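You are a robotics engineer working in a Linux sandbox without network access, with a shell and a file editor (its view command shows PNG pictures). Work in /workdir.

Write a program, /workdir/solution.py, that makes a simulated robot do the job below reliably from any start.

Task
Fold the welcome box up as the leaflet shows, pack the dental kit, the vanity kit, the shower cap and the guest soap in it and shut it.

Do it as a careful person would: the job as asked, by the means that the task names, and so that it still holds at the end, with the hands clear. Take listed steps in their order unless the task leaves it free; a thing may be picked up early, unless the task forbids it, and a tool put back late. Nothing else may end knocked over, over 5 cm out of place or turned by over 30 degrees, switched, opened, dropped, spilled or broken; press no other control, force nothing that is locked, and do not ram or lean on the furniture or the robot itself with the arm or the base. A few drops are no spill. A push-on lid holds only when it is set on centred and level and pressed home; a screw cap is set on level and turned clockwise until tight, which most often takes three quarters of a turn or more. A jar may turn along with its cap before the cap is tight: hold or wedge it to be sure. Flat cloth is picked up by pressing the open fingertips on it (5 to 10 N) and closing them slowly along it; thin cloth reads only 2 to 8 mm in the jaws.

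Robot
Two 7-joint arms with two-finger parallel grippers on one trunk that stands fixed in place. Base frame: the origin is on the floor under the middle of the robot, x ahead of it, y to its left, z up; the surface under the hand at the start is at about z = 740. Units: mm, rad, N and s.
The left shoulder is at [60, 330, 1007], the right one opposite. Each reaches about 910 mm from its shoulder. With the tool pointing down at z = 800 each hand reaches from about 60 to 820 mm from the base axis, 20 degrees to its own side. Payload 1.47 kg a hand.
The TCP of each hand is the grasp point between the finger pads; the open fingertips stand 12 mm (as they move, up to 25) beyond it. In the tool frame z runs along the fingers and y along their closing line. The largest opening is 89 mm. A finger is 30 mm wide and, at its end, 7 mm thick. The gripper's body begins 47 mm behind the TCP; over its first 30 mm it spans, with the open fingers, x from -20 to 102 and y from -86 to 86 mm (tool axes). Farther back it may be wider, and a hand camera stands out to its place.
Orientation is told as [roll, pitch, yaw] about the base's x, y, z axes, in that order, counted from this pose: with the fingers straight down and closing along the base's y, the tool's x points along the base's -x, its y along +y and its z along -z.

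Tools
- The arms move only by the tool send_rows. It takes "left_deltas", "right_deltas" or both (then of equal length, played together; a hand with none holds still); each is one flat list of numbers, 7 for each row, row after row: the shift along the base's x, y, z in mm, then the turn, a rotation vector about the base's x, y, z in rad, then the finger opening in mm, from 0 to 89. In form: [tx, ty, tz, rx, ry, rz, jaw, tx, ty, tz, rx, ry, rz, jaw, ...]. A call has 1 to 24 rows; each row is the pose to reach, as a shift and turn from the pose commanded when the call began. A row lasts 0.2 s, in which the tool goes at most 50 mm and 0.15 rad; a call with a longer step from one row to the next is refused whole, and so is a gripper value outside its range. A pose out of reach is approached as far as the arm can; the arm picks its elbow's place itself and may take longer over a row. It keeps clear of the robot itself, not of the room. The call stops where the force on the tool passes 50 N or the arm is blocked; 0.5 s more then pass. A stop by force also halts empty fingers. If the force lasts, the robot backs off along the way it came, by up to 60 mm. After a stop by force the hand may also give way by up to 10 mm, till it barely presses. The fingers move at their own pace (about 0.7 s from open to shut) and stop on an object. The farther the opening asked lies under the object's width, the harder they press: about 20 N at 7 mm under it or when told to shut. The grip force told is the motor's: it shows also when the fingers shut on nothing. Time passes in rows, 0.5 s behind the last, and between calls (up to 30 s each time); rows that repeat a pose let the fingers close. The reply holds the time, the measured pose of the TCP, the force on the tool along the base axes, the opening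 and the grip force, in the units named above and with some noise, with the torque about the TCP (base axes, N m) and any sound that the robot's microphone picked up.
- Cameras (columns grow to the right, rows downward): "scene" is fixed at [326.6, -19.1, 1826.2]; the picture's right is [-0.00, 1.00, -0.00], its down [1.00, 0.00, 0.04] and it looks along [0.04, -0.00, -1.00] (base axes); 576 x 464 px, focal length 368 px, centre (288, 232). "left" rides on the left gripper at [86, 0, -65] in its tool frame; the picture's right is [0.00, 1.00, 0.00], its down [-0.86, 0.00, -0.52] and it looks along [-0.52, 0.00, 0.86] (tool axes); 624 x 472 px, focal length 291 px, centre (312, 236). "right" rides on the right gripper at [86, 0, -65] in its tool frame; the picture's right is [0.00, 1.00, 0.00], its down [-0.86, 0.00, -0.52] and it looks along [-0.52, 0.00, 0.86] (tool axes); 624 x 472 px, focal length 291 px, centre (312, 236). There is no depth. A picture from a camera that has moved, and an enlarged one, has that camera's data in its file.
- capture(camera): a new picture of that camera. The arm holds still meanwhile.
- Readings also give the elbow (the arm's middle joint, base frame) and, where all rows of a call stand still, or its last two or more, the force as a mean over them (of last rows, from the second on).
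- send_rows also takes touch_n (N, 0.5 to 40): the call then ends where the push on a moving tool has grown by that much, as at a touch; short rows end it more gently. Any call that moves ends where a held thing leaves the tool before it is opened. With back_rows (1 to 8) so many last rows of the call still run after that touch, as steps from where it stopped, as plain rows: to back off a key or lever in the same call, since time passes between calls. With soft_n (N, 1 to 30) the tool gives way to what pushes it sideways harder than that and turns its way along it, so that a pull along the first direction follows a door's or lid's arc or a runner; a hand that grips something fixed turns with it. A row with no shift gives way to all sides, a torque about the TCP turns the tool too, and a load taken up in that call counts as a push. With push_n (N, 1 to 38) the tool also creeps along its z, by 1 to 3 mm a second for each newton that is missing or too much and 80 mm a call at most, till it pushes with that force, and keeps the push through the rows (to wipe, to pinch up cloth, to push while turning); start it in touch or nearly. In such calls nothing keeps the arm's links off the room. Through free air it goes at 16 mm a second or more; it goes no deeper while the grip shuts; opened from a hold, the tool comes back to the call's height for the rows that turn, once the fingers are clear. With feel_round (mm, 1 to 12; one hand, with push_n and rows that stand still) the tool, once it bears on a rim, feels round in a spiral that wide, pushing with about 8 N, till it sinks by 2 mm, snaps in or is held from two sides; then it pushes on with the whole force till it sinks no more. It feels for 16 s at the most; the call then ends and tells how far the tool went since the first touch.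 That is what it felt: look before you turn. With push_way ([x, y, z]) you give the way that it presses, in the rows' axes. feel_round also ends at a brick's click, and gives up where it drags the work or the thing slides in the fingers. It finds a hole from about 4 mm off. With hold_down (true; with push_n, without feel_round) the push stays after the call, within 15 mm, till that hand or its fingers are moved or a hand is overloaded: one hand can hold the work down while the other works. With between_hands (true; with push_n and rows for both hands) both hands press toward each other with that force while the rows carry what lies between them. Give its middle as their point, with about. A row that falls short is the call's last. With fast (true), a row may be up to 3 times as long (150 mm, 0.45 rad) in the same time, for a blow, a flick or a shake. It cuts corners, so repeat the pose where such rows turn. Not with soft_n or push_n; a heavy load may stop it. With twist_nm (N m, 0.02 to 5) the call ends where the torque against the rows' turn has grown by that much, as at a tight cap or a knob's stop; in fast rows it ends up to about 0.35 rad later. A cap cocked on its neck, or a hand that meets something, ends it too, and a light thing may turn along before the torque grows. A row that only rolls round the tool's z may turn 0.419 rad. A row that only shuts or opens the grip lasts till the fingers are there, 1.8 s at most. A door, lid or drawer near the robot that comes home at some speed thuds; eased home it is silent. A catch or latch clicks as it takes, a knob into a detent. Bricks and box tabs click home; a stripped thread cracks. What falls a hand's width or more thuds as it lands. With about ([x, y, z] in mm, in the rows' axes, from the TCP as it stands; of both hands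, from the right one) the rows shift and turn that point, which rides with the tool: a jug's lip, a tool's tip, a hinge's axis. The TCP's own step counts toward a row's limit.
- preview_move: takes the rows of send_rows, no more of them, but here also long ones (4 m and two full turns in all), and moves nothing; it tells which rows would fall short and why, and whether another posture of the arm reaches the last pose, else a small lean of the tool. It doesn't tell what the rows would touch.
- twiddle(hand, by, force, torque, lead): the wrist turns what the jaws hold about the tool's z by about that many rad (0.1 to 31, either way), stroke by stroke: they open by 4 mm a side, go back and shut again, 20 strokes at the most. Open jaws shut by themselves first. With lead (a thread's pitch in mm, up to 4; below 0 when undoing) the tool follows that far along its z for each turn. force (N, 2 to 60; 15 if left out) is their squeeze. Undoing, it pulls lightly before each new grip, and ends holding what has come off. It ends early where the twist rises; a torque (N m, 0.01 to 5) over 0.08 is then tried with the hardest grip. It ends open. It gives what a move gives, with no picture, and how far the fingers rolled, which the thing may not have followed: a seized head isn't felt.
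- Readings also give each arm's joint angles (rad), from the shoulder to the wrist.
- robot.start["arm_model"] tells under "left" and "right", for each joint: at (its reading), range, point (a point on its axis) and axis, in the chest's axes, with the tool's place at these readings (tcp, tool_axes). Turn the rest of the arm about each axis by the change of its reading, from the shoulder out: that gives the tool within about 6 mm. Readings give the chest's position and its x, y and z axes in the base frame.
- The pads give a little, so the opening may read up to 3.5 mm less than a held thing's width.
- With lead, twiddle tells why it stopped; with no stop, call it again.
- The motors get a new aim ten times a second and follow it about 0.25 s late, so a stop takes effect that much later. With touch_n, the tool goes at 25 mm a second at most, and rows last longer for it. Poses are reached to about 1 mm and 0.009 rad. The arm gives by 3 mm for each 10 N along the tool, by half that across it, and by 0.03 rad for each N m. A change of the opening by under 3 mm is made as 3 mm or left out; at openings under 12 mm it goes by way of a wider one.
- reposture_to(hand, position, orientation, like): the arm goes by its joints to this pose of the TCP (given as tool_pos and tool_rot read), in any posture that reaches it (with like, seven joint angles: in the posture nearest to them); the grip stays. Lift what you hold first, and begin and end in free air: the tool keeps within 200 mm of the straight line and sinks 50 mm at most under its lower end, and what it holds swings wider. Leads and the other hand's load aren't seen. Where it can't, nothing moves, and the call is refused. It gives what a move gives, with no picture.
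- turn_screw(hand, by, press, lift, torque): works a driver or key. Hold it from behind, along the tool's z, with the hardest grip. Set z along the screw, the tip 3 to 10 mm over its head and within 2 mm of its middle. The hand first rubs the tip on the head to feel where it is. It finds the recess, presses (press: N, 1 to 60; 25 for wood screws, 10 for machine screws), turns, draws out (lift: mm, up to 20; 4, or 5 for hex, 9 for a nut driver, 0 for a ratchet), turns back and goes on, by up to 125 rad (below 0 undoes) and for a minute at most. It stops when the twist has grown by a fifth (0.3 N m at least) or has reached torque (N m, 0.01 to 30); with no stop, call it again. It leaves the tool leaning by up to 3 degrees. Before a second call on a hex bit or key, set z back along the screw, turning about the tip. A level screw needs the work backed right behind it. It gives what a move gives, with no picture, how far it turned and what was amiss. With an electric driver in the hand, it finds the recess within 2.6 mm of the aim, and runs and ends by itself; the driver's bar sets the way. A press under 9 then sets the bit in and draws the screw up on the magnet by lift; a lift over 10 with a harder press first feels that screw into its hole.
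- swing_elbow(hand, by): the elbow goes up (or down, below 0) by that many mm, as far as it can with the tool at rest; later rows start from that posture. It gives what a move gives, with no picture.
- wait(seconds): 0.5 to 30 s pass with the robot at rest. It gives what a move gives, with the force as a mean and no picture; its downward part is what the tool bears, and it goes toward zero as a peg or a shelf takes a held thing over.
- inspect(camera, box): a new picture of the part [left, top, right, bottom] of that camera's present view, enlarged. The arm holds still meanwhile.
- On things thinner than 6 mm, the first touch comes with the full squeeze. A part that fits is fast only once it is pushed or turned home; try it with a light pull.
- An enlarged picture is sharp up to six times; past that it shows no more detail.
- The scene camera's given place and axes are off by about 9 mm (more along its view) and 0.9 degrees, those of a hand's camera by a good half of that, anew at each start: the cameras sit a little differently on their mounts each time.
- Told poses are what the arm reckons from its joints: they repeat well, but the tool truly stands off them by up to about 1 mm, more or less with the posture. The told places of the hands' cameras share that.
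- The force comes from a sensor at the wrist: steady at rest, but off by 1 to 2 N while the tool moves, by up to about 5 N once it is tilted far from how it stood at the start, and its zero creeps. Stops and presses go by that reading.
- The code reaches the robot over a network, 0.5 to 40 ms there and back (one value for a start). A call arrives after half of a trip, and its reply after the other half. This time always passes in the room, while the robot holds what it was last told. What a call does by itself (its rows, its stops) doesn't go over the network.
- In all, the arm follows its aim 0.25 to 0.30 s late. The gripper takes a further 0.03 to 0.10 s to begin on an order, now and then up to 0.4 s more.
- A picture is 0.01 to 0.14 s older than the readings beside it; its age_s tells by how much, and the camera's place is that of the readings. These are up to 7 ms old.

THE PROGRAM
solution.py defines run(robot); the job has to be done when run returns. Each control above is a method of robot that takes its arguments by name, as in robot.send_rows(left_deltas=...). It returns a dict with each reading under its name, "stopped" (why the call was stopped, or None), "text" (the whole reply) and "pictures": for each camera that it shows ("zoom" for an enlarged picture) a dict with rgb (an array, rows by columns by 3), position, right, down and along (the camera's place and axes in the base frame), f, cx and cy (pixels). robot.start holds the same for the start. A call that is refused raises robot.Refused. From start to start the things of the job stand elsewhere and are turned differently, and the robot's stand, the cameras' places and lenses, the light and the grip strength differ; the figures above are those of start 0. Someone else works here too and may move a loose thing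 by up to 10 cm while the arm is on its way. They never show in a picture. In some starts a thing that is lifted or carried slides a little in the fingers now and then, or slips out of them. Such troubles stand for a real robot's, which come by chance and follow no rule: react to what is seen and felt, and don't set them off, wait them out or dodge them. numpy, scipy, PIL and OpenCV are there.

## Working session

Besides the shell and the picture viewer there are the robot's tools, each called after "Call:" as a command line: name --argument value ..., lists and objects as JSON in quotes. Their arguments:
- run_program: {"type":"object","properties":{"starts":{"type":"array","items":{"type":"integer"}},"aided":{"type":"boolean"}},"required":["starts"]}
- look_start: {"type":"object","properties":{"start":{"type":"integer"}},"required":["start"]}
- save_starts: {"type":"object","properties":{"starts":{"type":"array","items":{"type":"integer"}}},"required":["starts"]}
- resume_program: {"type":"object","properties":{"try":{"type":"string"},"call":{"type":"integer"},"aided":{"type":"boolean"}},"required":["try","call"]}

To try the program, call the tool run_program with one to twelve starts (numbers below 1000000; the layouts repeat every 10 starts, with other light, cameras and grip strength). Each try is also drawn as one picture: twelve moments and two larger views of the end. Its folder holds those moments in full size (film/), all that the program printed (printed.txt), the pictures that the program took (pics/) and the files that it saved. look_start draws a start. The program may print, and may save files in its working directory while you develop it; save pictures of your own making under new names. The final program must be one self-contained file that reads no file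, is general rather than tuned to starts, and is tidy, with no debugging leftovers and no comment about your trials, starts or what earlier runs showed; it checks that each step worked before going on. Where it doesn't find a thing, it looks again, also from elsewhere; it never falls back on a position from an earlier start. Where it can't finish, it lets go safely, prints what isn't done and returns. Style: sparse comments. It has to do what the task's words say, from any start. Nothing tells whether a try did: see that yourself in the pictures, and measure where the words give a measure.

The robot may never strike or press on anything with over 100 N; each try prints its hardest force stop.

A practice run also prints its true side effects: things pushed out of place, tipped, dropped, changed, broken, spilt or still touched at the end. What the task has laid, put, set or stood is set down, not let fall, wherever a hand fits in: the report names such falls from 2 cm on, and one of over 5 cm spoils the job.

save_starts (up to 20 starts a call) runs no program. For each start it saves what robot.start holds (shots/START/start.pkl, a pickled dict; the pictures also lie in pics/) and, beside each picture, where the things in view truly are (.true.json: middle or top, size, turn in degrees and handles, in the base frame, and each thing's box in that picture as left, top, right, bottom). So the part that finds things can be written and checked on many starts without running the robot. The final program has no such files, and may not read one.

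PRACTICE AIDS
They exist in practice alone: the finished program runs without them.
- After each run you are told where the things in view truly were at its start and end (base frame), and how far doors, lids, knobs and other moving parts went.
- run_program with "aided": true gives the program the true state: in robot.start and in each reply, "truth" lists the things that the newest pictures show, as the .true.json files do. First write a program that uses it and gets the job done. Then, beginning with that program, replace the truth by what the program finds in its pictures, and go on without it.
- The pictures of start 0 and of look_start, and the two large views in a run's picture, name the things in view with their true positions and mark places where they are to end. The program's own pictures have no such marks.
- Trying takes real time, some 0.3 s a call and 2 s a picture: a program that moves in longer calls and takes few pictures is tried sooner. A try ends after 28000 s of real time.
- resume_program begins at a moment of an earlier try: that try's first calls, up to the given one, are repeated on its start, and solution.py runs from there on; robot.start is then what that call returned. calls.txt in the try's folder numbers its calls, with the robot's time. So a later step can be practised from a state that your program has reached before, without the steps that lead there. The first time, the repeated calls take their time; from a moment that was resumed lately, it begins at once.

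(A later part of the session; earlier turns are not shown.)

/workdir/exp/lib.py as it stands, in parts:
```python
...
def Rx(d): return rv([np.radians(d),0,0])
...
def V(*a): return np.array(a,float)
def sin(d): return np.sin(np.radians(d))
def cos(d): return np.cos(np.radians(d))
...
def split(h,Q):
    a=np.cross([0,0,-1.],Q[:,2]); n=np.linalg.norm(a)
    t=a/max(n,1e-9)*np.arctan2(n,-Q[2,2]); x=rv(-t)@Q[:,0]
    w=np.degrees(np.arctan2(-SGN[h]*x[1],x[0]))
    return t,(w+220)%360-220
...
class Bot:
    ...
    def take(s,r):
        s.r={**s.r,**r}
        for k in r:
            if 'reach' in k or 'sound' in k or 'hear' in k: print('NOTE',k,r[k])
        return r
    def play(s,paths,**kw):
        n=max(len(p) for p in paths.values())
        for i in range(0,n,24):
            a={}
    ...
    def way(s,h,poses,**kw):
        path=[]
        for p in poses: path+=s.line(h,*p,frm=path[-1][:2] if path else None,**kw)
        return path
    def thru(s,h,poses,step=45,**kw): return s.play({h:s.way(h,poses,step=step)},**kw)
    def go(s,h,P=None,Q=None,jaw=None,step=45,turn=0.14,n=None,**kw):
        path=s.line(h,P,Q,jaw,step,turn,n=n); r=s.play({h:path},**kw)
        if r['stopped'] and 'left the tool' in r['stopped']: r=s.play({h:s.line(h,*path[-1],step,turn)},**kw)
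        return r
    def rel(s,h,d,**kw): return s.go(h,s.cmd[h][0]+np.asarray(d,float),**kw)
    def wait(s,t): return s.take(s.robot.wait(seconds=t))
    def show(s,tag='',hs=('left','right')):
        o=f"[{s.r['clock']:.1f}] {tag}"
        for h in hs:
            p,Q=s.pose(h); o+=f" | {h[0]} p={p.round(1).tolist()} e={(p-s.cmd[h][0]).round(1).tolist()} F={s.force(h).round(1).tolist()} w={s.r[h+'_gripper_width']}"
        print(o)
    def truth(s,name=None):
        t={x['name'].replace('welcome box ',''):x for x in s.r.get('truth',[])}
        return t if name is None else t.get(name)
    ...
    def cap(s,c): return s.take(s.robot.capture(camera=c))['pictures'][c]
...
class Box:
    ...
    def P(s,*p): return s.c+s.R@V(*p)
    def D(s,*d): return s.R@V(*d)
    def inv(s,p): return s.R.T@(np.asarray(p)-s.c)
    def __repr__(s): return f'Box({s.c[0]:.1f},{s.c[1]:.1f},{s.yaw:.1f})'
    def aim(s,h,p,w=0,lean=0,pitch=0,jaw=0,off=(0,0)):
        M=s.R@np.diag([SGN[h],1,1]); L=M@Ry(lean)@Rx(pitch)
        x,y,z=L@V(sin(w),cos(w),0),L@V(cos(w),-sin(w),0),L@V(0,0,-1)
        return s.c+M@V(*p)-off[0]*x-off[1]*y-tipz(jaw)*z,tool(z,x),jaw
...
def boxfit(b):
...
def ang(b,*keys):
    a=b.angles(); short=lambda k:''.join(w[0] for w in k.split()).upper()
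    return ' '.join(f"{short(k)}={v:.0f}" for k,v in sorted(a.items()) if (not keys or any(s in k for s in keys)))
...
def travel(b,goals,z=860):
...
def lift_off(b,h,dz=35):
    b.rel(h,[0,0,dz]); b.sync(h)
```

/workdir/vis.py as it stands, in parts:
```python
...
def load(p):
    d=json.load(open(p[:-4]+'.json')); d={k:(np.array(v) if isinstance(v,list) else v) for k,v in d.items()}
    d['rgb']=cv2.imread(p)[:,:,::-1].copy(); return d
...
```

```bash
cd /workdir; cat exp/prim.py; echo -----; cat exp/e7.py; echo ----; tail -20 runs/026_start1/calls.txt | cut -c1-200; cat mk.sh mont.py
```

```text
def drag(b,B,G,h='right'):
    travel(b,{h:hover(B.aim(h,(0,0,2),w=-180,jaw=89),8)}); press(b,h,15)
    shove(b,h,G)
    lift_off(b,h)
def shove(b,h,G,n=13,**kw):
    for i in range(3):
        B=boxfit(b); p,Q=b.cmd[h]; turn=(G.yaw-B.yaw+180)%360-180; d=np.linalg.norm(B.c-G.c)
        if d<3 and abs(turn)<2.5: break
        laps=int(np.ceil(abs(turn)/18)) if abs(turn)>1.5+0.1*d else 0
        k=max(8*laps,int(d/18)+1,int(abs(turn)/3)+1); path=[]
        for t in np.arange(1,k+1)/k:
            T=Rz(turn*t); a=360*laps*t
            path.append((B.c+(G.c-B.c)*t+T@(p-B.c)+18*V(1-cos(a),sin(a),0),T@Q,b.jaw[h]))
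        e=path[-1]; u=e[0]-(path[-2][0] if k>1 else p); path.append((e[0]+unit(u)*0.15*n,e[1],e[2])); path.append(e)
        for j in range(0,len(path),24):
            z=b.cmd[h][0][2]; b.play({h:[(V(P[0],P[1],z),Q_,w) for P,Q_,w in path[j:j+24]]},push_n=n,push_way=[0,0,-1],**kw)
        print('dragged',boxfit(b))
def hold_pose(B,h,X=52,Y=22,jaw=45,lean=8): return B.aim(h,(X,Y,2),w=90,lean=lean,jaw=jaw,off=(15*(lean>10),0))
def side_tip(B,h,X,Y,Z,lean=30): return B.aim(h,(X,Y,Z),lean=lean,off=(0,-7))
def side_push(B,h,a,Y=0,r=40,lean=30):
    if a<90-lean:
        return side_tip(B,h,96+51*cos(a)-13*sin(lean),Y,51*sin(a)-13*cos(lean),lean)
    n=V(sin(a),0,-cos(a)); p=V(96+r*cos(a),Y,1+r*sin(a))+n
    return B.aim(h,p,lean=lean,off=(0,-7 if a<90+lean else 7))
def fold_side(b,B,h,edge,top=141,hold=8):
    s=SGN[h]; Y=(edge-B.P(s*138,0,0)[0])/B.D(0,1,0)[0]-19; print('Y',Y)
    travel(b,{h:side_tip(B,h,162,Y,15)},z=780)
    b.thru(h,[side_tip(B,h,158,Y,-11),side_tip(B,h,146,Y,-11)]+[side_push(B,h,a,Y) for a in np.arange(0,31,10)]); b.show(ang(b,h),[h])
    b.thru(h,[side_push(B,h,a,Y) for a in np.arange(40,71,10)]); b.show(ang(b,h),[h])
    b.thru(h,[side_push(B,h,a,y) for a,y in zip(np.linspace(75,top,8),[Y/2,-20,0,0,0,0,0,0])]); b.show(ang(b,h),[h])
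    b.wait(hold); b.show(ang(b,h),[h])
    b.thru(h,[side_push(B,h,a) for a in np.linspace(top,90,4)[1:]]+[side_tip(B,h,115,0,45),side_tip(B,h,125,0,70)]); b.show('rest '+ang(b,h),[h])
def sides(b,h,edge):
    B=boxfit(b); o=OTHER[h]
    travel(b,{o:hover(hold_pose(B,o,48,0,89),8),h:side_tip(B,h,190,-80,80)})
    press(b,o,15)
    shove(b,o,Box((edge+max(70,378-edge),0),-90-14*SGN[h]),15,hold_down=True)
    B=boxfit(b); print(B)
    fold_side(b,B,h,edge); print(boxfit(b))
def ear_push(B,h,e,a,r=44,gap=0,Z=10,tilt=12):
    d=V(-sin(a),e*cos(a),0); n=V(cos(a),e*sin(a),0)
    p=V(96,e*67.5,Z)+r*d+n*(1+gap+15*abs(n[0])+8*abs(n[1]))
    return B.aim(h,p,w=90,lean=tilt*n[0],pitch=-tilt*n[1])
def fold_ear(b,B,h,e,top=162,hold=3.0):
    travel(b,{h:ear_push(B,h,e,0,gap=16,r=48)},z=840)
    b.thru(h,[ear_push(B,h,e,a,r=48) for a in range(0,46,15)]); b.show(ang(b,h),[h])
    b.thru(h,[ear_push(B,h,e,a) for a in np.linspace(60,top,8)]); b.show(ang(b,h),[h])
    b.wait(hold)
    b.thru(h,[ear_push(B,h,e,a) for a in np.linspace(top,90,5)[1:]]+[ear_push(B,h,e,80,gap=6),ear_push(B,h,e,80,gap=6,Z=70)]); b.show('rest '+ang(b,h),[h])

def front_tip(B,h,Y,Z,pitch=30,jaw=0,back=7,X=18): return B.aim(h,(X,Y,Z),w=90,pitch=pitch,jaw=jaw,off=(0,-jaw/2-back))
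def fold_front(b,B,h):
    T=lambda *a,**k:front_tip(B,h,*a,**k); A=lambda t='':b.show(t+ang(b,'wall','front','side'),[h])
    travel(b,{h:T(-193,15)},z=840)
    up=lambda a:T(-69.5-107*cos(a)+16*sin(30),107*sin(a)-16*cos(30))
    b.thru(h,[T(-189,-14),T(-175,-14)]+[up(a) for a in range(0,31,10)]); A()
    b.thru(h,[up(a) for a in (40,50)]); A()
    face=lambda a,r:T(-69.5-r*cos(a)-sin(a),1+r*sin(a)-cos(a))
    b.thru(h,[face(60,88),face(70,86),face(80,84)]); A()
    b.thru(h,[face(90,84)]); A()
    def roll(psi,d,pitch,jaw):
        p=V(-67.3,53.5)+d*V(cos(psi),-sin(psi))+V(sin(psi),cos(psi))*(1+2.2*(psi>0)*sin(psi))
        return T(p[0],p[1],pitch,jaw,back=7*(psi<-pitch))
    b.thru(h,[roll(-70,30,26,20),roll(-50,30,22,42),roll(-30,31,20,42)]); A('-30 ')
    b.thru(h,[roll(-15,31,20,42),roll(0,31,20,42)]); A('0 ')
    for psi,d,pitch in ((15,32,18),(30,33,14),(45,35,8),(60,36,3),(72,36,0),(82,36,0)):
        Y=-67.3+d*cos(psi)+sin(psi)*(1+2.2*sin(psi)); w=(Y+72)/cos(pitch)
        b.go(h,*roll(psi,d,pitch,w),n=2); A(f'{psi} ')
    P,Q,_=T(-67.3,16,0,0,back=0)
    r=b.go(h,P,Q,0,n=4); A('shut ')
    b.go(h,P,Q,25,n=3); A('open ')
    b.rel(h,[0,0,70]); A('up ')
def grip_side(b,B,h,Y=25,lean=-1.5,n=12):
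    travel(b,{h:B.aim(h,(101,Y,62),jaw=44)},z=850)
    b.go(h,*B.aim(h,(101,Y,12),jaw=44))
    P,Q,_=B.aim(h,(96,Y,8),lean=lean,jaw=0)
    b.go(h,P,Q,30); b.go(h,P,Q,0,n=3); b.show('pinched '+ang(b,'side'),[h])
    b.rel(h,[0,0,0],push_n=n,push_way=[0,0,-1],hold_down=True,n=3); b.show('pressed '+ang(b,'side'),[h])
-----
def run(robot):
    b=Bot(robot); b.cap('scene'); B=boxfit(b); h='right'; print(B)
    T=lambda *a,**k:front_tip(B,h,*a,**k); A=lambda t='':b.show(t+ang(b,'wall','front','side')+f" G={b.r[h+'_gripper_force']}",[h])
    def both(Z,w,dY=0): return T(-71.5+w+dY,Z,0,w,back=0)
    A()
    b.go(h,*both(17,25),n=2); A('a ')
    b.go(h,*both(11,21),n=2); A('b ')
    P,Q,_=both(10,12)
    b.go(h,P,Q,8,n=4); A('8 ')
    b.go(h,P,Q,2,n=4); A('2 ')
    P,Q,_=both(10,8)
    b.go(h,P+V(0,0,2),Q,2,n=4); A('up2 ')
    b.go(h,P+V(0,0,4),Q,2,n=4); A('up4 ')
    b.go(h,P,Q,25,n=3); A('open ')
    b.rel(h,[0,0,70]); A('up ')
    b.cap('right')
----
69 141.0 s send_rows
70 142.0 s send_rows
71 143.2 s send_rows
72 144.0 s send_rows
73 145.2 s send_rows
74 146.1 s send_rows
75 147.1 s send_rows
76 148.1 s send_rows
77 149.1 s send_rows
78 150.1 s send_rows
79 150.1 s capture
80 151.1 s send_rows
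81 152.1 s send_rows
82 153.5 s send_rows
83 154.8 s send_rows
84 156.2 s send_rows
85 157.6 s send_rows
86 158.8 s send_rows
87 159.8 s send_rows
88 159.8 s capture
#!/bin/bash
cat /workdir/exp/lib.py "$@" > /workdir/solution.py; python3 -m py_compile /workdir/solution.py
import sys, glob, cv2, numpy as np
# mont.py run pattern cols [scale] [idx...]
run=glob.glob(f'/workdir/runs/{int(sys.argv[1]):03d}_*')[0]
pat=sys.argv[2]; cols=int(sys.argv[3]); sc=float(sys.argv[4]) if len(sys.argv)>4 else 1
fs=sorted(glob.glob(f'{run}/{pat}.png'))
if len(sys.argv)>5:
    idx=eval('np.arange(len(fs))['+sys.argv[5]+']'); fs=[fs[i] for i in idx]
W,H=int(576*sc),int(464*sc)
ims=[]
for f in fs:
    im=cv2.resize(cv2.imread(f),(W,H),interpolation=cv2.INTER_AREA if sc<1 else cv2.INTER_CUBIC)
    im=(255*(im/255.)**0.7).astype(np.uint8)
    cv2.putText(im,f.split('/')[-1][:-4],(4,16),0,0.5,(0,255,255),1); ims.append(im)
while len(ims)%cols: ims.append(np.zeros((H,W,3),np.uint8))
cv2.imwrite('/workdir/tmp/m.png',np.vstack([np.hstack(ims[i:i+cols]) for i in range(0,len(ims),cols)]))
print(len(fs))
```

View /workdir/tmp/leaf.png

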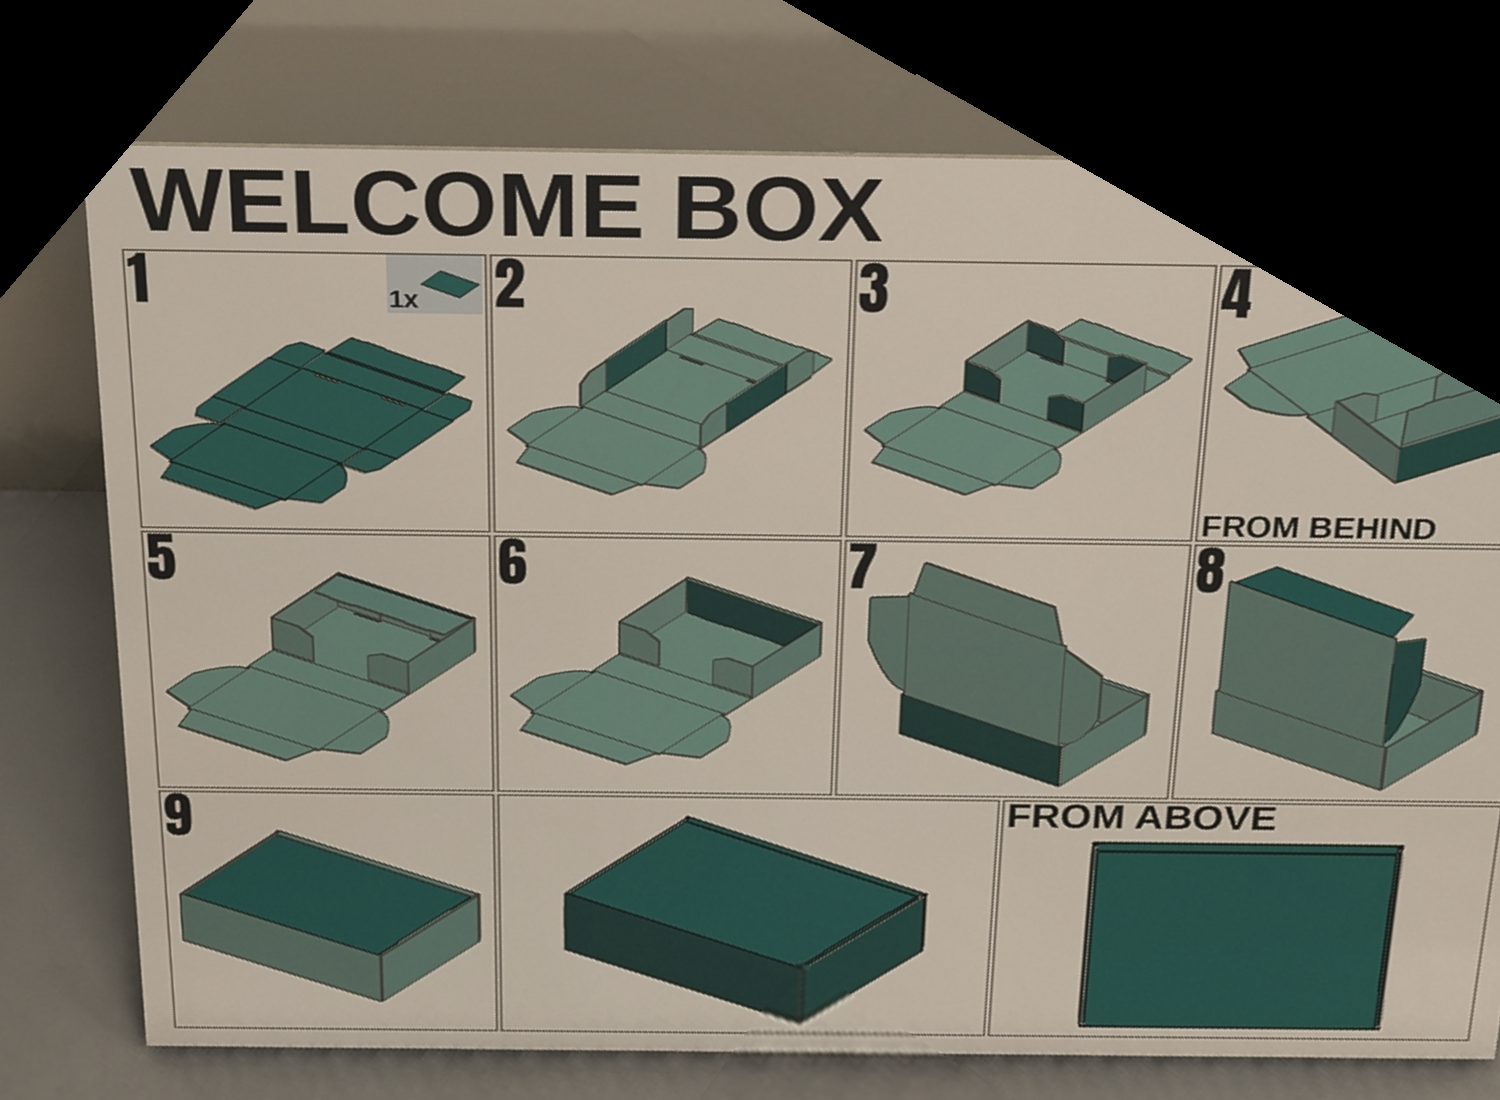

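```bash
cd /workdir; cat runs/026_start1/printed.txt | cut -c1-220; ls runs/026_start1 runs/026_start1/pics; python3 -c "
import json,glob
f=glob.glob('shots/1/pics/*scene*.true.json')[0]
d=json.load(open(f))
for x in (d if isinstance(d,list) else d.get('things',d)): print(x)
"; cat kin.py
```

```text
Box(498.2,-4.0,-90.0)
[150.1] BW=0 FW=90 IW=45 LFE=92 LS=91 RFE=92 RS=91 WT=103 G=1.0 | r p=[436.1, -22.0, 789.3] e=[0.0, 0.0, 0.0] F=[1.3, -0.5, 3.1] w=25.2
[151.1] a BW=0 FW=90 IW=51 LFE=91 LS=91 RFE=92 RS=91 WT=103 G=0.7 | r p=[438.2, -22.3, 780.9] e=[-1.0, -0.3, -1.1] F=[1.3, -0.3, 1.4] w=25.2
[152.1] b BW=0 FW=90 IW=58 LFE=91 LS=91 RFE=91 RS=91 WT=103 G=1.5 | r p=[436.9, -22.3, 775.8] e=[-0.3, -0.3, -0.3] F=[2.0, 0.1, 2.3] w=21.6
[153.5] 8 BW=0 FW=89 IW=90 LFE=90 LS=91 RFE=90 RS=89 WT=81 G=13.2 | r p=[433.3, -22.5, 775.7] e=[0.6, -0.5, 0.7] F=[1.5, -0.9, 4.8] w=13.2
[154.8] 2 BW=0 FW=90 IW=104 LFE=90 LS=91 RFE=90 RS=89 WT=76 G=10.0 | r p=[430.8, -22.3, 775.2] e=[-1.9, -0.3, 0.2] F=[-1.7, -1.1, 6.0] w=6.5
[156.2] up2 BW=0 FW=90 IW=104 LFE=90 LS=91 RFE=90 RS=89 WT=77 G=10.1 | r p=[430.4, -22.1, 775.2] e=[-0.3, -0.1, -1.7] F=[2.9, 0.2, 0.1] w=6.5
[157.6] up4 BW=0 FW=90 IW=103 LFE=90 LS=92 RFE=90 RS=89 WT=77 G=9.8 | r p=[430.0, -22.0, 776.0] e=[-0.7, 0.0, -2.9] F=[2.6, 1.2, -2.1] w=6.5
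[158.8] open BW=0 FW=90 IW=98 LFE=90 LS=91 RFE=90 RS=89 WT=81 G=0.0 | r p=[429.4, -22.6, 773.5] e=[-1.3, -0.6, -1.4] F=[-0.2, -0.3, 0.2] w=24.7
[159.8] up BW=0 FW=90 IW=98 LFE=90 LS=91 RFE=90 RS=89 WT=82 G=0.0 | r p=[429.7, -22.3, 843.4] e=[-1.0, -0.3, -1.5] F=[-0.2, 0.0, 0.1] w=24.7
runs/026_start1:
calls.txt
film
film.png
pics
printed.txt
solution.py

runs/026_start1/pics:
107_scene.json
107_scene.png
117_right.json
117_right.png
{'name': 'welcome box', 'centre': [532.0, -36.0, 741.0], 'size': [192.0, 139.0, 2.0], 'yaw': -99.0, 'tilt': 0, 'foot_top_z': [740.0, 742.0], 'box': [257, 200, 331, 285]}
{'name': 'dental kit', 'centre': [653.0, -293.0, 749.0], 'size': [150.0, 30.0, 19.0], 'yaw': -50.0, 'tilt': 0, 'foot_top_z': [740.0, 759.0], 'box': [353, 290, 415, 324]}
{'name': 'welcome box inside', 'top': [533.0, -37.0, 742.0], 'size': [166.0, 106.0], 'yaw': -99.0}
{'name': 'vanity kit', 'centre': [532.0, -319.0, 749.0], 'size': [84.0, 42.0, 18.0], 'yaw': 63.0, 'tilt': 0, 'foot_top_z': [740.0, 758.0], 'box': [339, 322, 357, 358]}
{'name': 'shower cap', 'centre': [671.0, 208.0, 749.0], 'size': [66.0, 44.0, 18.0], 'yaw': -153.0, 'tilt': 0, 'foot_top_z': [740.0, 758.0], 'box': [282, 127, 309, 156]}
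{'name': 'guest soap', 'centre': [515.0, 182.0, 749.0], 'size': [58.0, 40.0, 19.0], 'yaw': 1.0, 'tilt': 0, 'foot_top_z': [740.0, 759.0], 'box': [236, 163, 262, 186]}
{'name': 'welcome box right front ear', 'centre': [418.0, -142.0, 741.0], 'handles': [[397.0, -135.0, 741.0]], 'moves': 'turns', 'axis': [0.15, 0.99, 0.0], 'pivot': [447.0, -147.0, 741.0], 'now': -0.0, 'shut_open': [90.0, 0.0], 'box': [259, 286, 284, 309]}
{'name': 'welcome box right side', 'centre': [514.0, -157.0, 741.0], 'moves': 'turns', 'axis': [-0.99, 0.15, 0.0], 'pivot': [518.0, -131.0, 741.0], 'now': 0.0, 'shut_open': [90.0, 0.0], 'box': [288, 268, 337, 293]}
{'name': 'welcome box right back ear', 'centre': [608.0, -171.0, 741.0], 'handles': [[629.0, -170.0, 741.0]], 'moves': 'turns', 'axis': [-0.15, -0.99, 0.0], 'pivot': [580.0, -168.0, 741.0], 'now': 0.0, 'shut_open': [90.0, 0.0], 'box': [330, 261, 356, 286]}
{'name': 'welcome box left front ear', 'centre': [455.0, 99.0, 741.0], 'handles': [[431.0, 91.0, 741.0]], 'moves': 'turns', 'axis': [0.15, 0.99, 0.0], 'pivot': [484.0, 95.0, 741.0], 'now': -0.0, 'shut_open': [90.0, 0.0], 'box': [231, 200, 257, 223]}
{'name': 'welcome box front wall', 'centre': [438.0, -22.0, 741.0], 'moves': 'turns', 'axis': [0.15, 0.99, 0.0], 'pivot': [463.0, -26.0, 741.0], 'now': -0.0, 'shut_open': [90.0, 0.0], 'box': [238, 217, 280, 292]}
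{'name': 'welcome box wall top', 'centre': [410.0, -18.0, 741.0], 'moves': 'turns', 'axis': [0.15, 0.99, 0.0], 'pivot': [412.0, -18.0, 741.0], 'now': -0.0, 'shut_open': [90.0, 0.0], 'box': [236, 224, 260, 292]}
{'name': 'welcome box inner wall', 'centre': [382.0, -13.0, 741.0], 'handles': [[364.0, -11.0, 741.0]], 'moves': 'turns', 'axis': [0.15, 0.99, 0.0], 'pivot': [407.0, -17.0, 741.0], 'now': -0.0, 'shut_open': [90.0, 0.0], 'box': [219, 225, 259, 297]}
{'name': 'welcome box left side', 'centre': [551.0, 84.0, 741.0], 'moves': 'turns', 'axis': [0.99, -0.15, 0.0], 'pivot': [547.0, 58.0, 741.0], 'now': 0.0, 'shut_open': [90.0, 0.0], 'box': [251, 184, 305, 217]}
{'name': 'welcome box back wall', 'centre': [627.0, -51.0, 741.0], 'moves': 'turns', 'axis': [-0.15, -0.99, 0.0], 'pivot': [601.0, -47.0, 741.0], 'now': -0.0, 'shut_open': [90.0, 0.0], 'box': [306, 194, 350, 267]}
{'name': 'welcome box right lid wing', 'centre': [704.0, -177.0, 741.0], 'handles': [[714.0, -195.0, 741.0]], 'moves': 'turns', 'axis': [-0.99, 0.15, 0.0], 'pivot': [704.0, -156.0, 741.0], 'now': 0.0, 'shut_open': [90.0, 0.0], 'box': [351, 244, 395, 269]}
import pickle, numpy as np
from scipy.spatial.transform import Rotation as Rot
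S=pickle.load(open('/workdir/shots/0/start.pkl','rb')); M=S['arm_model']; CH=np.array([0,0,1007.])
def rot(a,t):
    K=np.array([[0,-a[2],a[1]],[a[2],0,-a[0]],[-a[1],a[0],0]]); return np.eye(3)+np.sin(t)*K+(1-np.cos(t))*K@K
def fk(h,q):
    m=M[h]; R=np.eye(3); t=np.zeros(3); P=[];A=[]
    for i in range(7):
        a=np.array(m['axis'][i]); a/=np.linalg.norm(a); p=np.array(m['point'][i])
        P.append(R@p+t+CH); A.append(R@a)
        Ri=rot(a,q[i]-m['at'][i]); t=t+R@(p-Ri@p); R=R@Ri
    return R@np.array(m['tcp'])+t+CH, R@np.array(m['tool_axes']).T, np.array(P), np.array(A)
def ik(h,p,Q,q0=None,it=150):
    m=M[h]; rg=np.array(m['range']); q=np.array(m['at'] if q0 is None else q0,float); mid=rg.mean(1); half=(rg[:,1]-rg[:,0])/2
    for k in range(it):
        x,R,P,A=fk(h,q); e=np.r_[(p-x)/300,Rot.from_matrix(Q@R.T).as_rotvec()]
        J=np.r_[np.cross(A,x-P).T/300,A.T]
        Ji=J.T@np.linalg.inv(J@J.T+1e-4*np.eye(6)); u=(q-mid)/half
        dq=Ji@e+(np.eye(7)-Ji@J)@(-0.3*u**7)*(k<it-30)
        n=np.abs(dq).max(); q=np.clip(q+dq*min(1,0.15/max(n,1e-9)),rg[:,0]+.02,rg[:,1]-.02)
        if n<1e-4: break
    x,R,P,A=fk(h,q)
    return q,np.linalg.norm(p-x),np.linalg.norm(Rot.from_matrix(Q@R.T).as_rotvec())
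```

```bash
cd /workdir; python3 - <<'E'
s=open('exp/lib.py').read()
s=s.replace("""    def inv(s,p):""","""    def turned(s,Y,Z,a,move=False):
        o=Box(s.c,s.yaw); p=s.P(0,Y,Z); o.R=s.R@Rx(a); o.c=p if move else p-o.R@V(0,Y,Z); return o
    def lid(s,back,lid=0): return s.turned(69.5,1,back,True).turned(51.5,0,lid,True)
    def inv(s,p):""")
s=s.replace("""            if 'reach' in k or 'sound' in k or 'hear' in k: print('NOTE',k,r[k])
""","""            if 'reach' in k or 'sound' in k or 'hear' in k: print('NOTE',k,r[k])
        for l in r.get('text','').split('\\n'):
            if 'click' in l or 'thud' in l or 'crack' in l: print('TEXT',l[:200])
""")
open('exp/lib.py','w').write(s)
E
cat > exp/e8.py <<'E'
def both(b,goals,**kw):
    return b.play({h:b.way(h,ps) for h,ps in goals.items()},**kw)
def wing(L,h,a,u=15,jaw=0,s=80): return L.aim(h,(92.5+u*cos(a),s,u*sin(a)),lean=90-a,jaw=jaw)
def run(robot):
    b=Bot(robot); b.cap('scene'); l,r='left','right'
    A=lambda t='':b.show(t+' '+ang(b,'wall','lid','flap','back'))
    b.go(l,jaw=30,n=2); lift_off(b,l,75)
    b.go(r,V(520,-330,900))
    b.cap('scene'); B=boxfit(b); print(B); A()
    for k,v in b.truth().items():
        if 'lid' in k or 'flap' in k: print(v)
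    F=lambda B,Z,j:B.aim(l,(30,-67.5,Z),w=90,jaw=j)
    travel(b,{l:F(B,62,35)},z=840)
    b.go(l,*F(B,15,35)); b.go(l,F(B,15,0)[0],jaw=0,n=2); A('pinched')
    T=lambda t:B.turned(-70.5,0,t)
    b.thru(l,[F(T(t),15,0) for t in (5,10,15,20,25)]); b.cap('scene'); A('tilted')
    L=T(25).lid(0)
    b.go(r,*wing(L,r,0,90,60)); A('beside'); b.cap(r)
    b.go(r,*wing(L,r,0,15,60)); b.go(r,wing(L,r,0)[0],jaw=0,n=2); A('wing pinched')
    ts=np.linspace(0,1,7)[1:]
    b.play({l:[F(T(25*(1-t)),15,0) for t in ts],r:[wing(T(25*(1-t)).lid(45*t),r,0) for t in ts]}); A('45')
    b.thru(r,[wing(B.lid(a),r,0) for a in np.linspace(45,90,7)[1:]]); b.cap('scene'); A('90'); print(boxfit(b))
    b.wait(3); b.cap(r); A('held')
E
./mk.sh exp/prim.py exp/e8.py
```

```text
(no output)
```

Call:
resume_program --try "026_start1" --call 88 --aided true

```text
start 1: the program ran to its end; ended at 187 s after 19 calls; force stops 0; side effects: amenity front is still touched; amenity inner is still touched; amenity right dust is still touched; picture: runs/027_start1/film.png
truly, at the start (base frame, mm): welcome box middle [532.0, -36.0, 741.0], turned -99.0 degrees; dental kit middle [653.0, -293.0, 749.0], turned -50.0 degrees; welcome box inside top [533.0, -37.0, 742.0], turned -99.0 degrees; vanity kit middle [532.0, -319.0, 749.0], turned 63.0 degrees; shower cap middle [671.0, 208.0, 749.0], turned -153.0 degrees; guest soap middle [515.0, 182.0, 749.0], turned 1.0 degrees; welcome box right front ear middle [418.0, -142.0, 741.0], turned to -0.0 degrees (shut 90.0, open 0.0); welcome box right side middle [514.0, -157.0, 741.0], turned to 0.0 degrees (shut 90.0, open 0.0); welcome box right back ear middle [608.0, -171.0, 741.0], turned to 0.0 degrees (shut 90.0, open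 0.0); welcome box left front ear middle [455.0, 99.0, 741.0], turned to -0.0 degrees (shut 90.0, open 0.0); welcome box front wall middle [438.0, -22.0, 741.0], turned to -0.0 degrees (shut 90.0, open 0.0); welcome box wall top middle [410.0, -18.0, 741.0], turned to -0.0 degrees (shut 90.0, open 0.0); welcome box inner wall middle [382.0, -13.0, 741.0], turned to -0.0 degrees (shut 90.0, open 0.0); welcome box left side middle [551.0, 84.0, 741.0], turned to 0.0 degrees (shut 90.0, open 0.0); welcome box back wall middle [627.0, -51.0, 741.0], turned to -0.0 degrees (shut 90.0, open 0.0); welcome box right lid wing middle [704.0, -177.0, 741.0], turned to 0.0 degrees (shut 90.0, open 0.0)
truly, at the end (base frame, mm): welcome box middle [496.0, -9.0, 741.0], turned -91.0 degrees; dental kit middle [653.0, -293.0, 749.0], turned -50.0 degrees; welcome box inside top [498.0, -9.0, 742.0], turned -91.0 degrees; vanity kit middle [532.0, -319.0, 749.0], turned 63.0 degrees; shower cap middle [692.0, 226.0, 749.0], turned -141.0 degrees; guest soap middle [517.0, 203.0, 749.0], turned 4.0 degrees; welcome box right lid wing middle [568.0, -123.0, 862.0], turned to -0.7 degrees (shut 90.0, open 0.0); welcome box inner wall middle [431.0, -8.0, 768.0], turned to 98.1 degrees (shut 90.0, open 0.0); welcome box front wall middle [427.0, -8.0, 767.0], turned to 90.0 degrees (shut 90.0, open 0.0); welcome box wall top middle [429.0, -8.0, 793.0], turned to 82.4 degrees (shut 90.0, open 0.0); welcome box left front ear middle [430.0, 58.0, 766.0], turned to 89.6 degrees (shut 90.0, open 0.0); welcome box left side middle [498.0, 86.0, 767.0], turned to 91.0 degrees (shut 90.0, open 0.0); welcome box right back ear middle [563.0, -79.0, 767.0], turned to 89.3 degrees (shut 90.0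, open 0.0); welcome box lid middle [569.0, -10.0, 859.0], turned to 4.9 degrees (shut 90.0, open 0.0); welcome box right side middle [495.0, -106.0, 767.0], turned to 89.0 degrees (shut 90.0, open 0.0); welcome box left back ear middle [565.0, 58.0, 766.0], turned to 89.5 degrees (shut 90.0, open 0.0)
truly, parts that move: welcome box right front ear turns from 90 (shut) to 0 (open) degrees: -0 at the start, -0 to 92 on the way, 89.6 at the end; welcome box right side turns from 90 (shut) to 0 (open) degrees: 0 at the start, 0 to 91.4 on the way, 89 at the end; welcome box right back ear turns from 90 (shut) to 0 (open) degrees: 0 at the start, 0 to 89.3 on the way, 89.3 at the end; welcome box left front ear turns from 90 (shut) to 0 (open) degrees: -0 at the start, -0 to 91.5 on the way, 89.6 at the end; welcome box front wall turns from 90 (shut) to 0 (open) degrees: -0 at the start, -0 to 90.5 on the way, 90 at the end; welcome box wall top turns from 90 (shut) to 0 (open) degrees: -0 at the start, -0 to 103.3 on the way, 82.4 at the end; welcome box inner wall turns from 90 (shut) to 0 (open) degrees: -0 at the start, -0 to 104.2 on the way, 98.1 at the end; welcome box left side turns from 90 (shut) to 0 (open) degrees: 0 at the start, 0 to 91.5 on the way, 91 at the end
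Box(497.6,-8.0,-89.8)
[164.6]  BW=-0 FW=90 IW=97 LBE=88 LLW=0 RBE=82 WT=82 | l p=[520.6, 91.9, 838.2] e=[0.1, 0.0, -0.4] F=[0.0, 0.1, 0.0] w=30.0 | r p=[520.5, -330.0, 900.2] e=[0.5, 0.0, 0.2] F=[-0.1, -0.1, 0.0] w=24.7
{'name': 'welcome box left lid wing', 'centre': [689.0, 105.0, 741.0], 'handles': [[701.0, 122.0, 741.0]], 'moves': 'turns', 'axis': [1.0, 0.0, 0.0], 'pivot': [685.0, 85.0, 741.0], 'now': 0.4, 'shut_open': [90.0, 0.0]}
[170.4] pinched BW=0 FW=90 IW=98 LBE=88 RBE=82 WT=83 | l p=[430.1, 22.3, 779.2] e=[0.1, 0.5, -0.2] F=[0.0, 0.1, 0.0] w=6.5 | r p=[520.5, -330.0, 900.2] e=[0.5, 0.0, 0.2] F=[-0.4, 0.0, 0.1] w=24.7
[172.0] tilted BW=-3 FW=90 IW=98 LBE=88 RBE=82 WT=82 | l p=[412.7, 22.7, 776.7] e=[-0.4, 0.9, -0.2] F=[0.1, -0.3, 0.1] w=6.5 | r p=[520.6, -330.0, 900.3] e=[0.6, 0.0, 0.3] F=[-0.2, -0.3, 0.1] w=24.7
[176.4] beside BW=-3 FW=90 IW=98 LBE=88 RLW=0 WT=83 | l p=[412.9, 22.5, 776.7] e=[-0.2, 0.7, -0.2] F=[0.0, 0.1, 0.0] w=6.5 | r p=[673.4, -211.5, 856.8] e=[0.1, -0.6, 1.2] F=[0.1, -1.3, 0.8] w=60.0
[179.4] wing pinched FW=90 IW=98 LBE=88 L=-0 RBE=82 RLW=-0 WT=83 | l p=[413.1, 21.6, 776.8] e=[0.0, -0.2, -0.1] F=[0.2, -0.8, -0.1] w=6.5 | r p=[673.3, -139.4, 855.9] e=[0.2, -0.1, 0.3] F=[-0.2, -0.2, 0.9] w=1.9
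[181.2] 45 FW=90 IW=98 LBE=88 L=4 RBE=86 RLW=0 WT=83 | l p=[428.8, 21.5, 779.6] e=[-1.2, -0.3, 0.2] F=[-1.5, -0.2, 3.1] w=6.5 | r p=[661.3, -139.7, 834.8] e=[0.9, -0.3, 0.8] F=[0.8, -0.8, 0.5] w=1.9
[182.9] 90 FW=90 IW=98 LBE=90 L=5 RBE=89 RLW=-1 WT=82 | l p=[429.6, 21.7, 779.7] e=[-0.4, -0.1, 0.3] F=[-1.9, -1.4, 2.9] w=6.5 | r p=[567.6, -139.8, 873.6] e=[0.1, -0.1, 1.1] F=[1.1, 0.6, 4.4] w=1.9
Box(496.4,-9.0,-90.9)
[186.5] held FW=90 IW=98 LBE=90 L=5 RBE=89 RLW=-1 WT=82 | l p=[429.7, 21.7, 779.7] e=[-0.3, -0.1, 0.3] F=[-1.1, -1.7, 2.0] w=6.7 | r p=[567.4, -139.8, 873.7] e=[-0.1, -0.1, 1.2] F=[1.0, 0.5, 3.2] w=1.9
```

View /workdir/runs/027_start1/film.png

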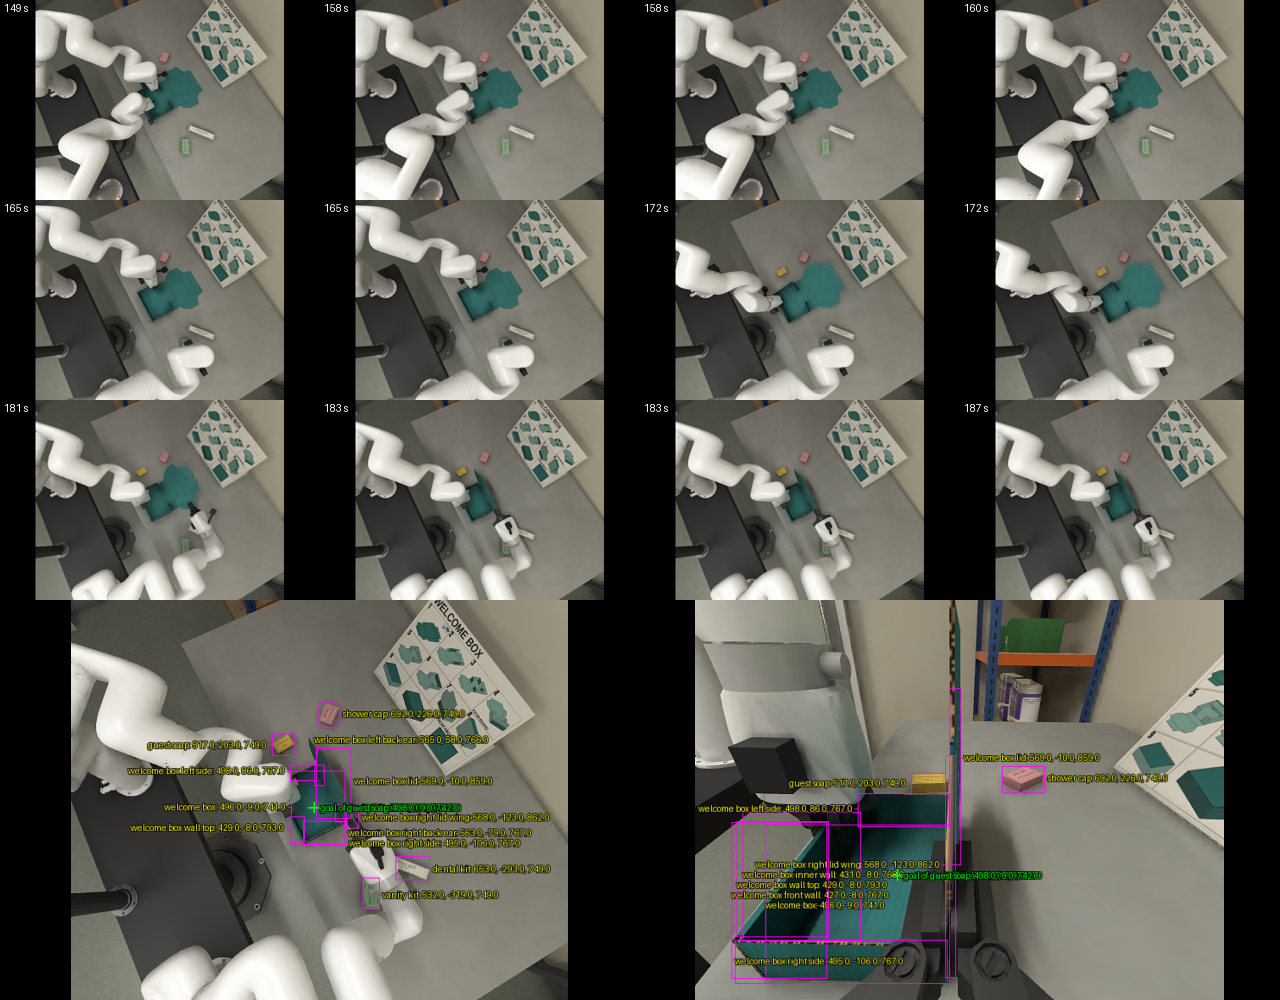

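```bash
cd /workdir; python3 mont.py 27 'pics/*' 3 0.9; tail -3 runs/027_start1/calls.txt
```

```text
7
105 183.0 s capture
106 186.5 s wait
107 186.6 s capture
```

View /workdir/tmp/m.png

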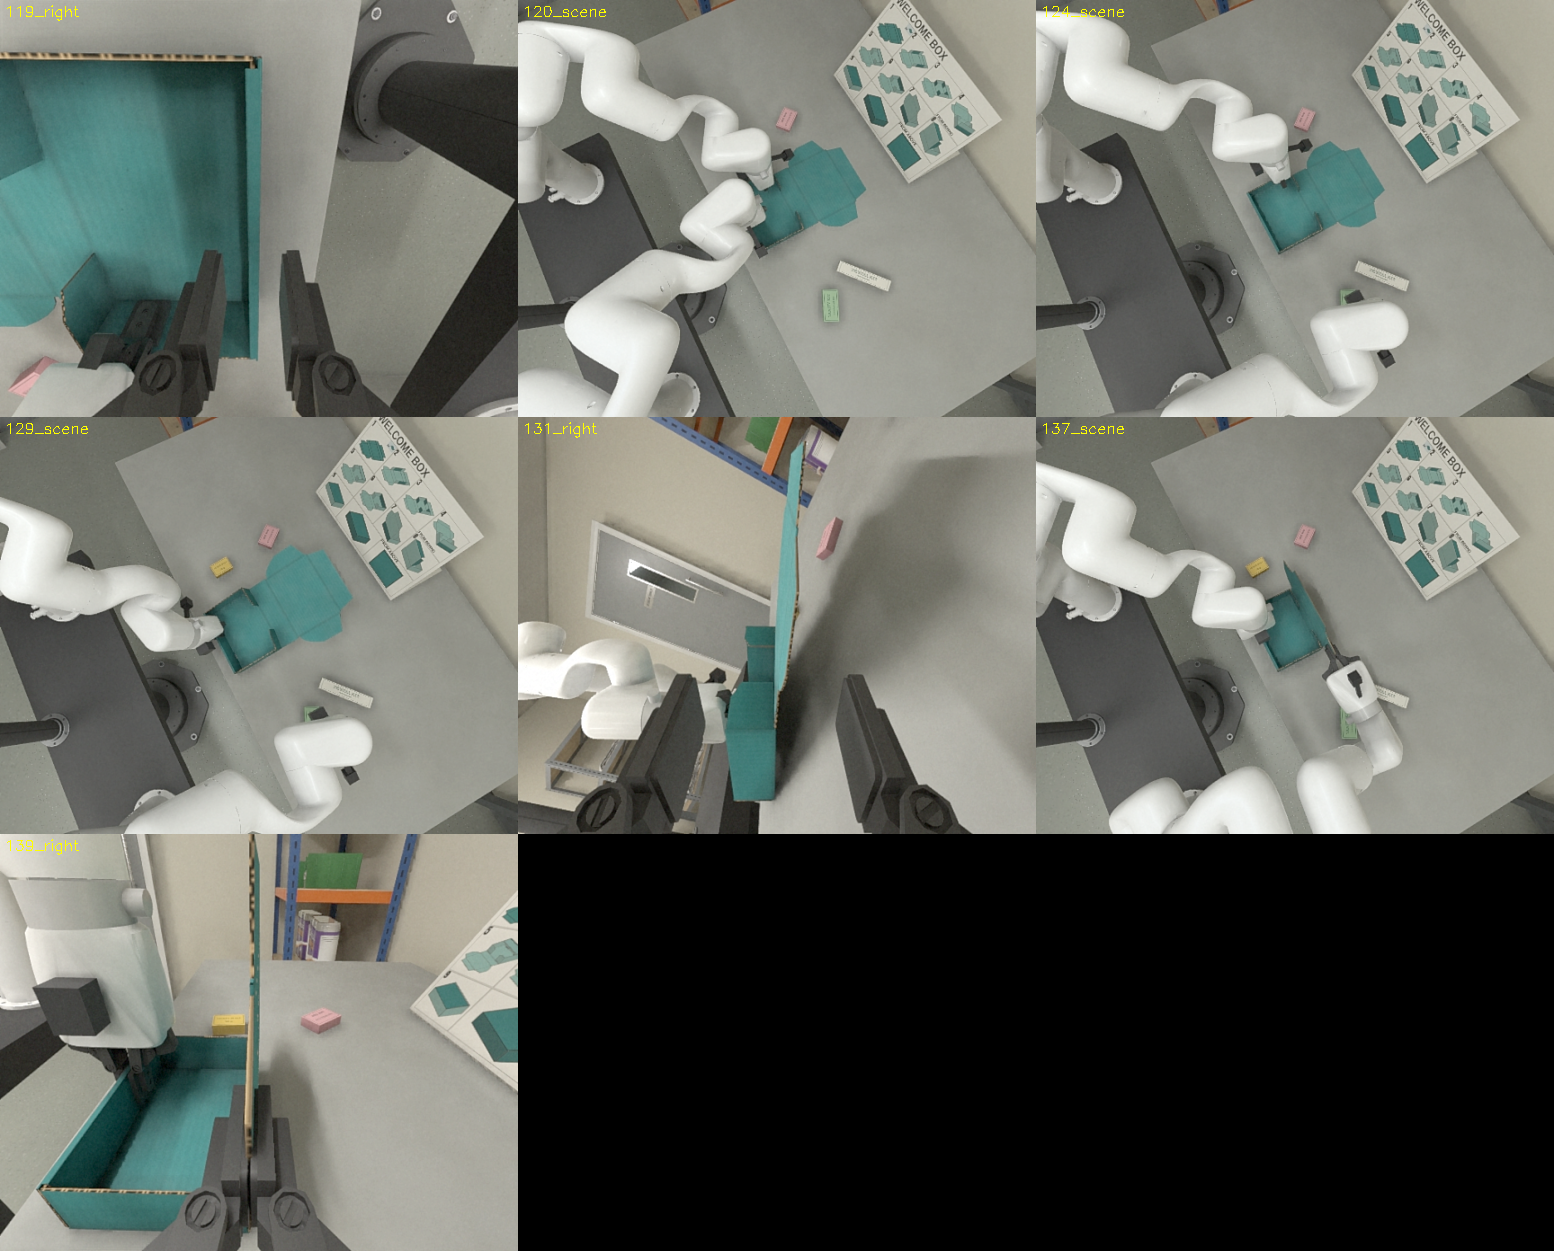

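```bash
cd /workdir; cat > exp/e9.py <<'E'
def wing(L,h,a,u=15,jaw=0,s=80): return L.aim(h,(92.5+u*cos(a),s,u*sin(a)),lean=90-a,jaw=jaw)
def wing_push(L,h,a,r=34,jaw=50,gap=0,s=80):
    x=92.5+r*cos(a)+(1+gap)*sin(a); n=r*sin(a)-(1+gap)*cos(a)
    n-=np.interp(a,[0,25,80,100],[12,7,7,0])
    return L.aim(h,(x,s,n-jaw/2),lean=90,jaw=jaw)
def fold_wing(b,L,h,A):
    b.go(h,*wing_push(L,h,0,90,gap=12)); A('beside')
    b.thru(h,[wing_push(L,h,0,32,gap=12)]+[wing_push(L,h,a) for a in (0,15,30)]); A('30')
    b.thru(h,[wing_push(L,h,a) for a in (45,60,75,90)]); A('90')
    b.thru(h,[wing_push(L,h,a) for a in (105,120,135)]); A('135')
    b.go(h,*wing(L,h,0,-34,50)); A('in')
    b.go(h,wing(L,h,0,-34)[0],jaw=0,n=3); A('crushed')
def flap_push(L,h,a,r=32,gap=0,X=0):
    s=132+r*cos(a)+(1+gap)*sin(a); n=r*sin(a)-(1+gap)*cos(a)
    n-=np.interp(a,[0,29,80,100,151,180],[12,7,7,-7,-7,-12])
    return L.aim(h,(X,s,n),w=90,pitch=-90)
def run(robot):
    b=Bot(robot); b.cap('scene'); l,r='left','right'
    def A(t=''):
        b.show(t+' '+ang(b,'lid','flap','back')+f" T={b.r['left_torque']} {b.r['right_torque']} G={b.r['left_gripper_force']} {b.r['right_gripper_force']}")
    B=Box((497.6,-8),-89.8); L=B.lid(90); b.jaw[l]=b.jaw[r]=0
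    b.go(r,jaw=14,n=2); b.go(r,*wing(L,r,0,-28,14)); b.go(r,wing(L,r,0,-28)[0],jaw=0,n=2); A('deep')
    b.go(l,jaw=30,n=2); b.rel(l,[0,0,70]); b.cap('scene'); A('free'); print(boxfit(b))
    b.go(l,V(470,200,900))
    fold_wing(b,L,l,A); b.cap(l); A()
    b.go(r,jaw=40,n=2); b.go(r,*wing(L,r,0,90,40)); b.cap(r); A('right off')
    fold_wing(b,L,r,A); b.cap(r); A()
    b.go(r,jaw=60,n=2); b.go(r,*wing(L,r,0,70,60)); b.cap(r); A('right off')
    b.thru(r,[(L.P(170,200,-10),b.cmd[r][1],0),flap_push(L,r,0,70,12,50)])
    b.thru(r,[flap_push(L,r,0,32,12,50)]+[flap_push(L,r,a,X=50) for a in (0,15,30,45,60,75,90)]); b.cap('scene'); A('flap 90')
    b.thru(r,[flap_push(L,r,a,X=30) for a in (105,120,135,150,160,168)]); b.cap(l); A('flap 168')
    b.wait(5)
    b.thru(r,[flap_push(L,r,a,X=30) for a in (150,130,110,90,70)]+[flap_push(L,r,70,gap=40,X=30)]); b.cap('scene'); A('flap rest')
    b.cap(l); b.cap(r)
E
./mk.sh exp/prim.py exp/e9.py
```

```text
(no output)
```

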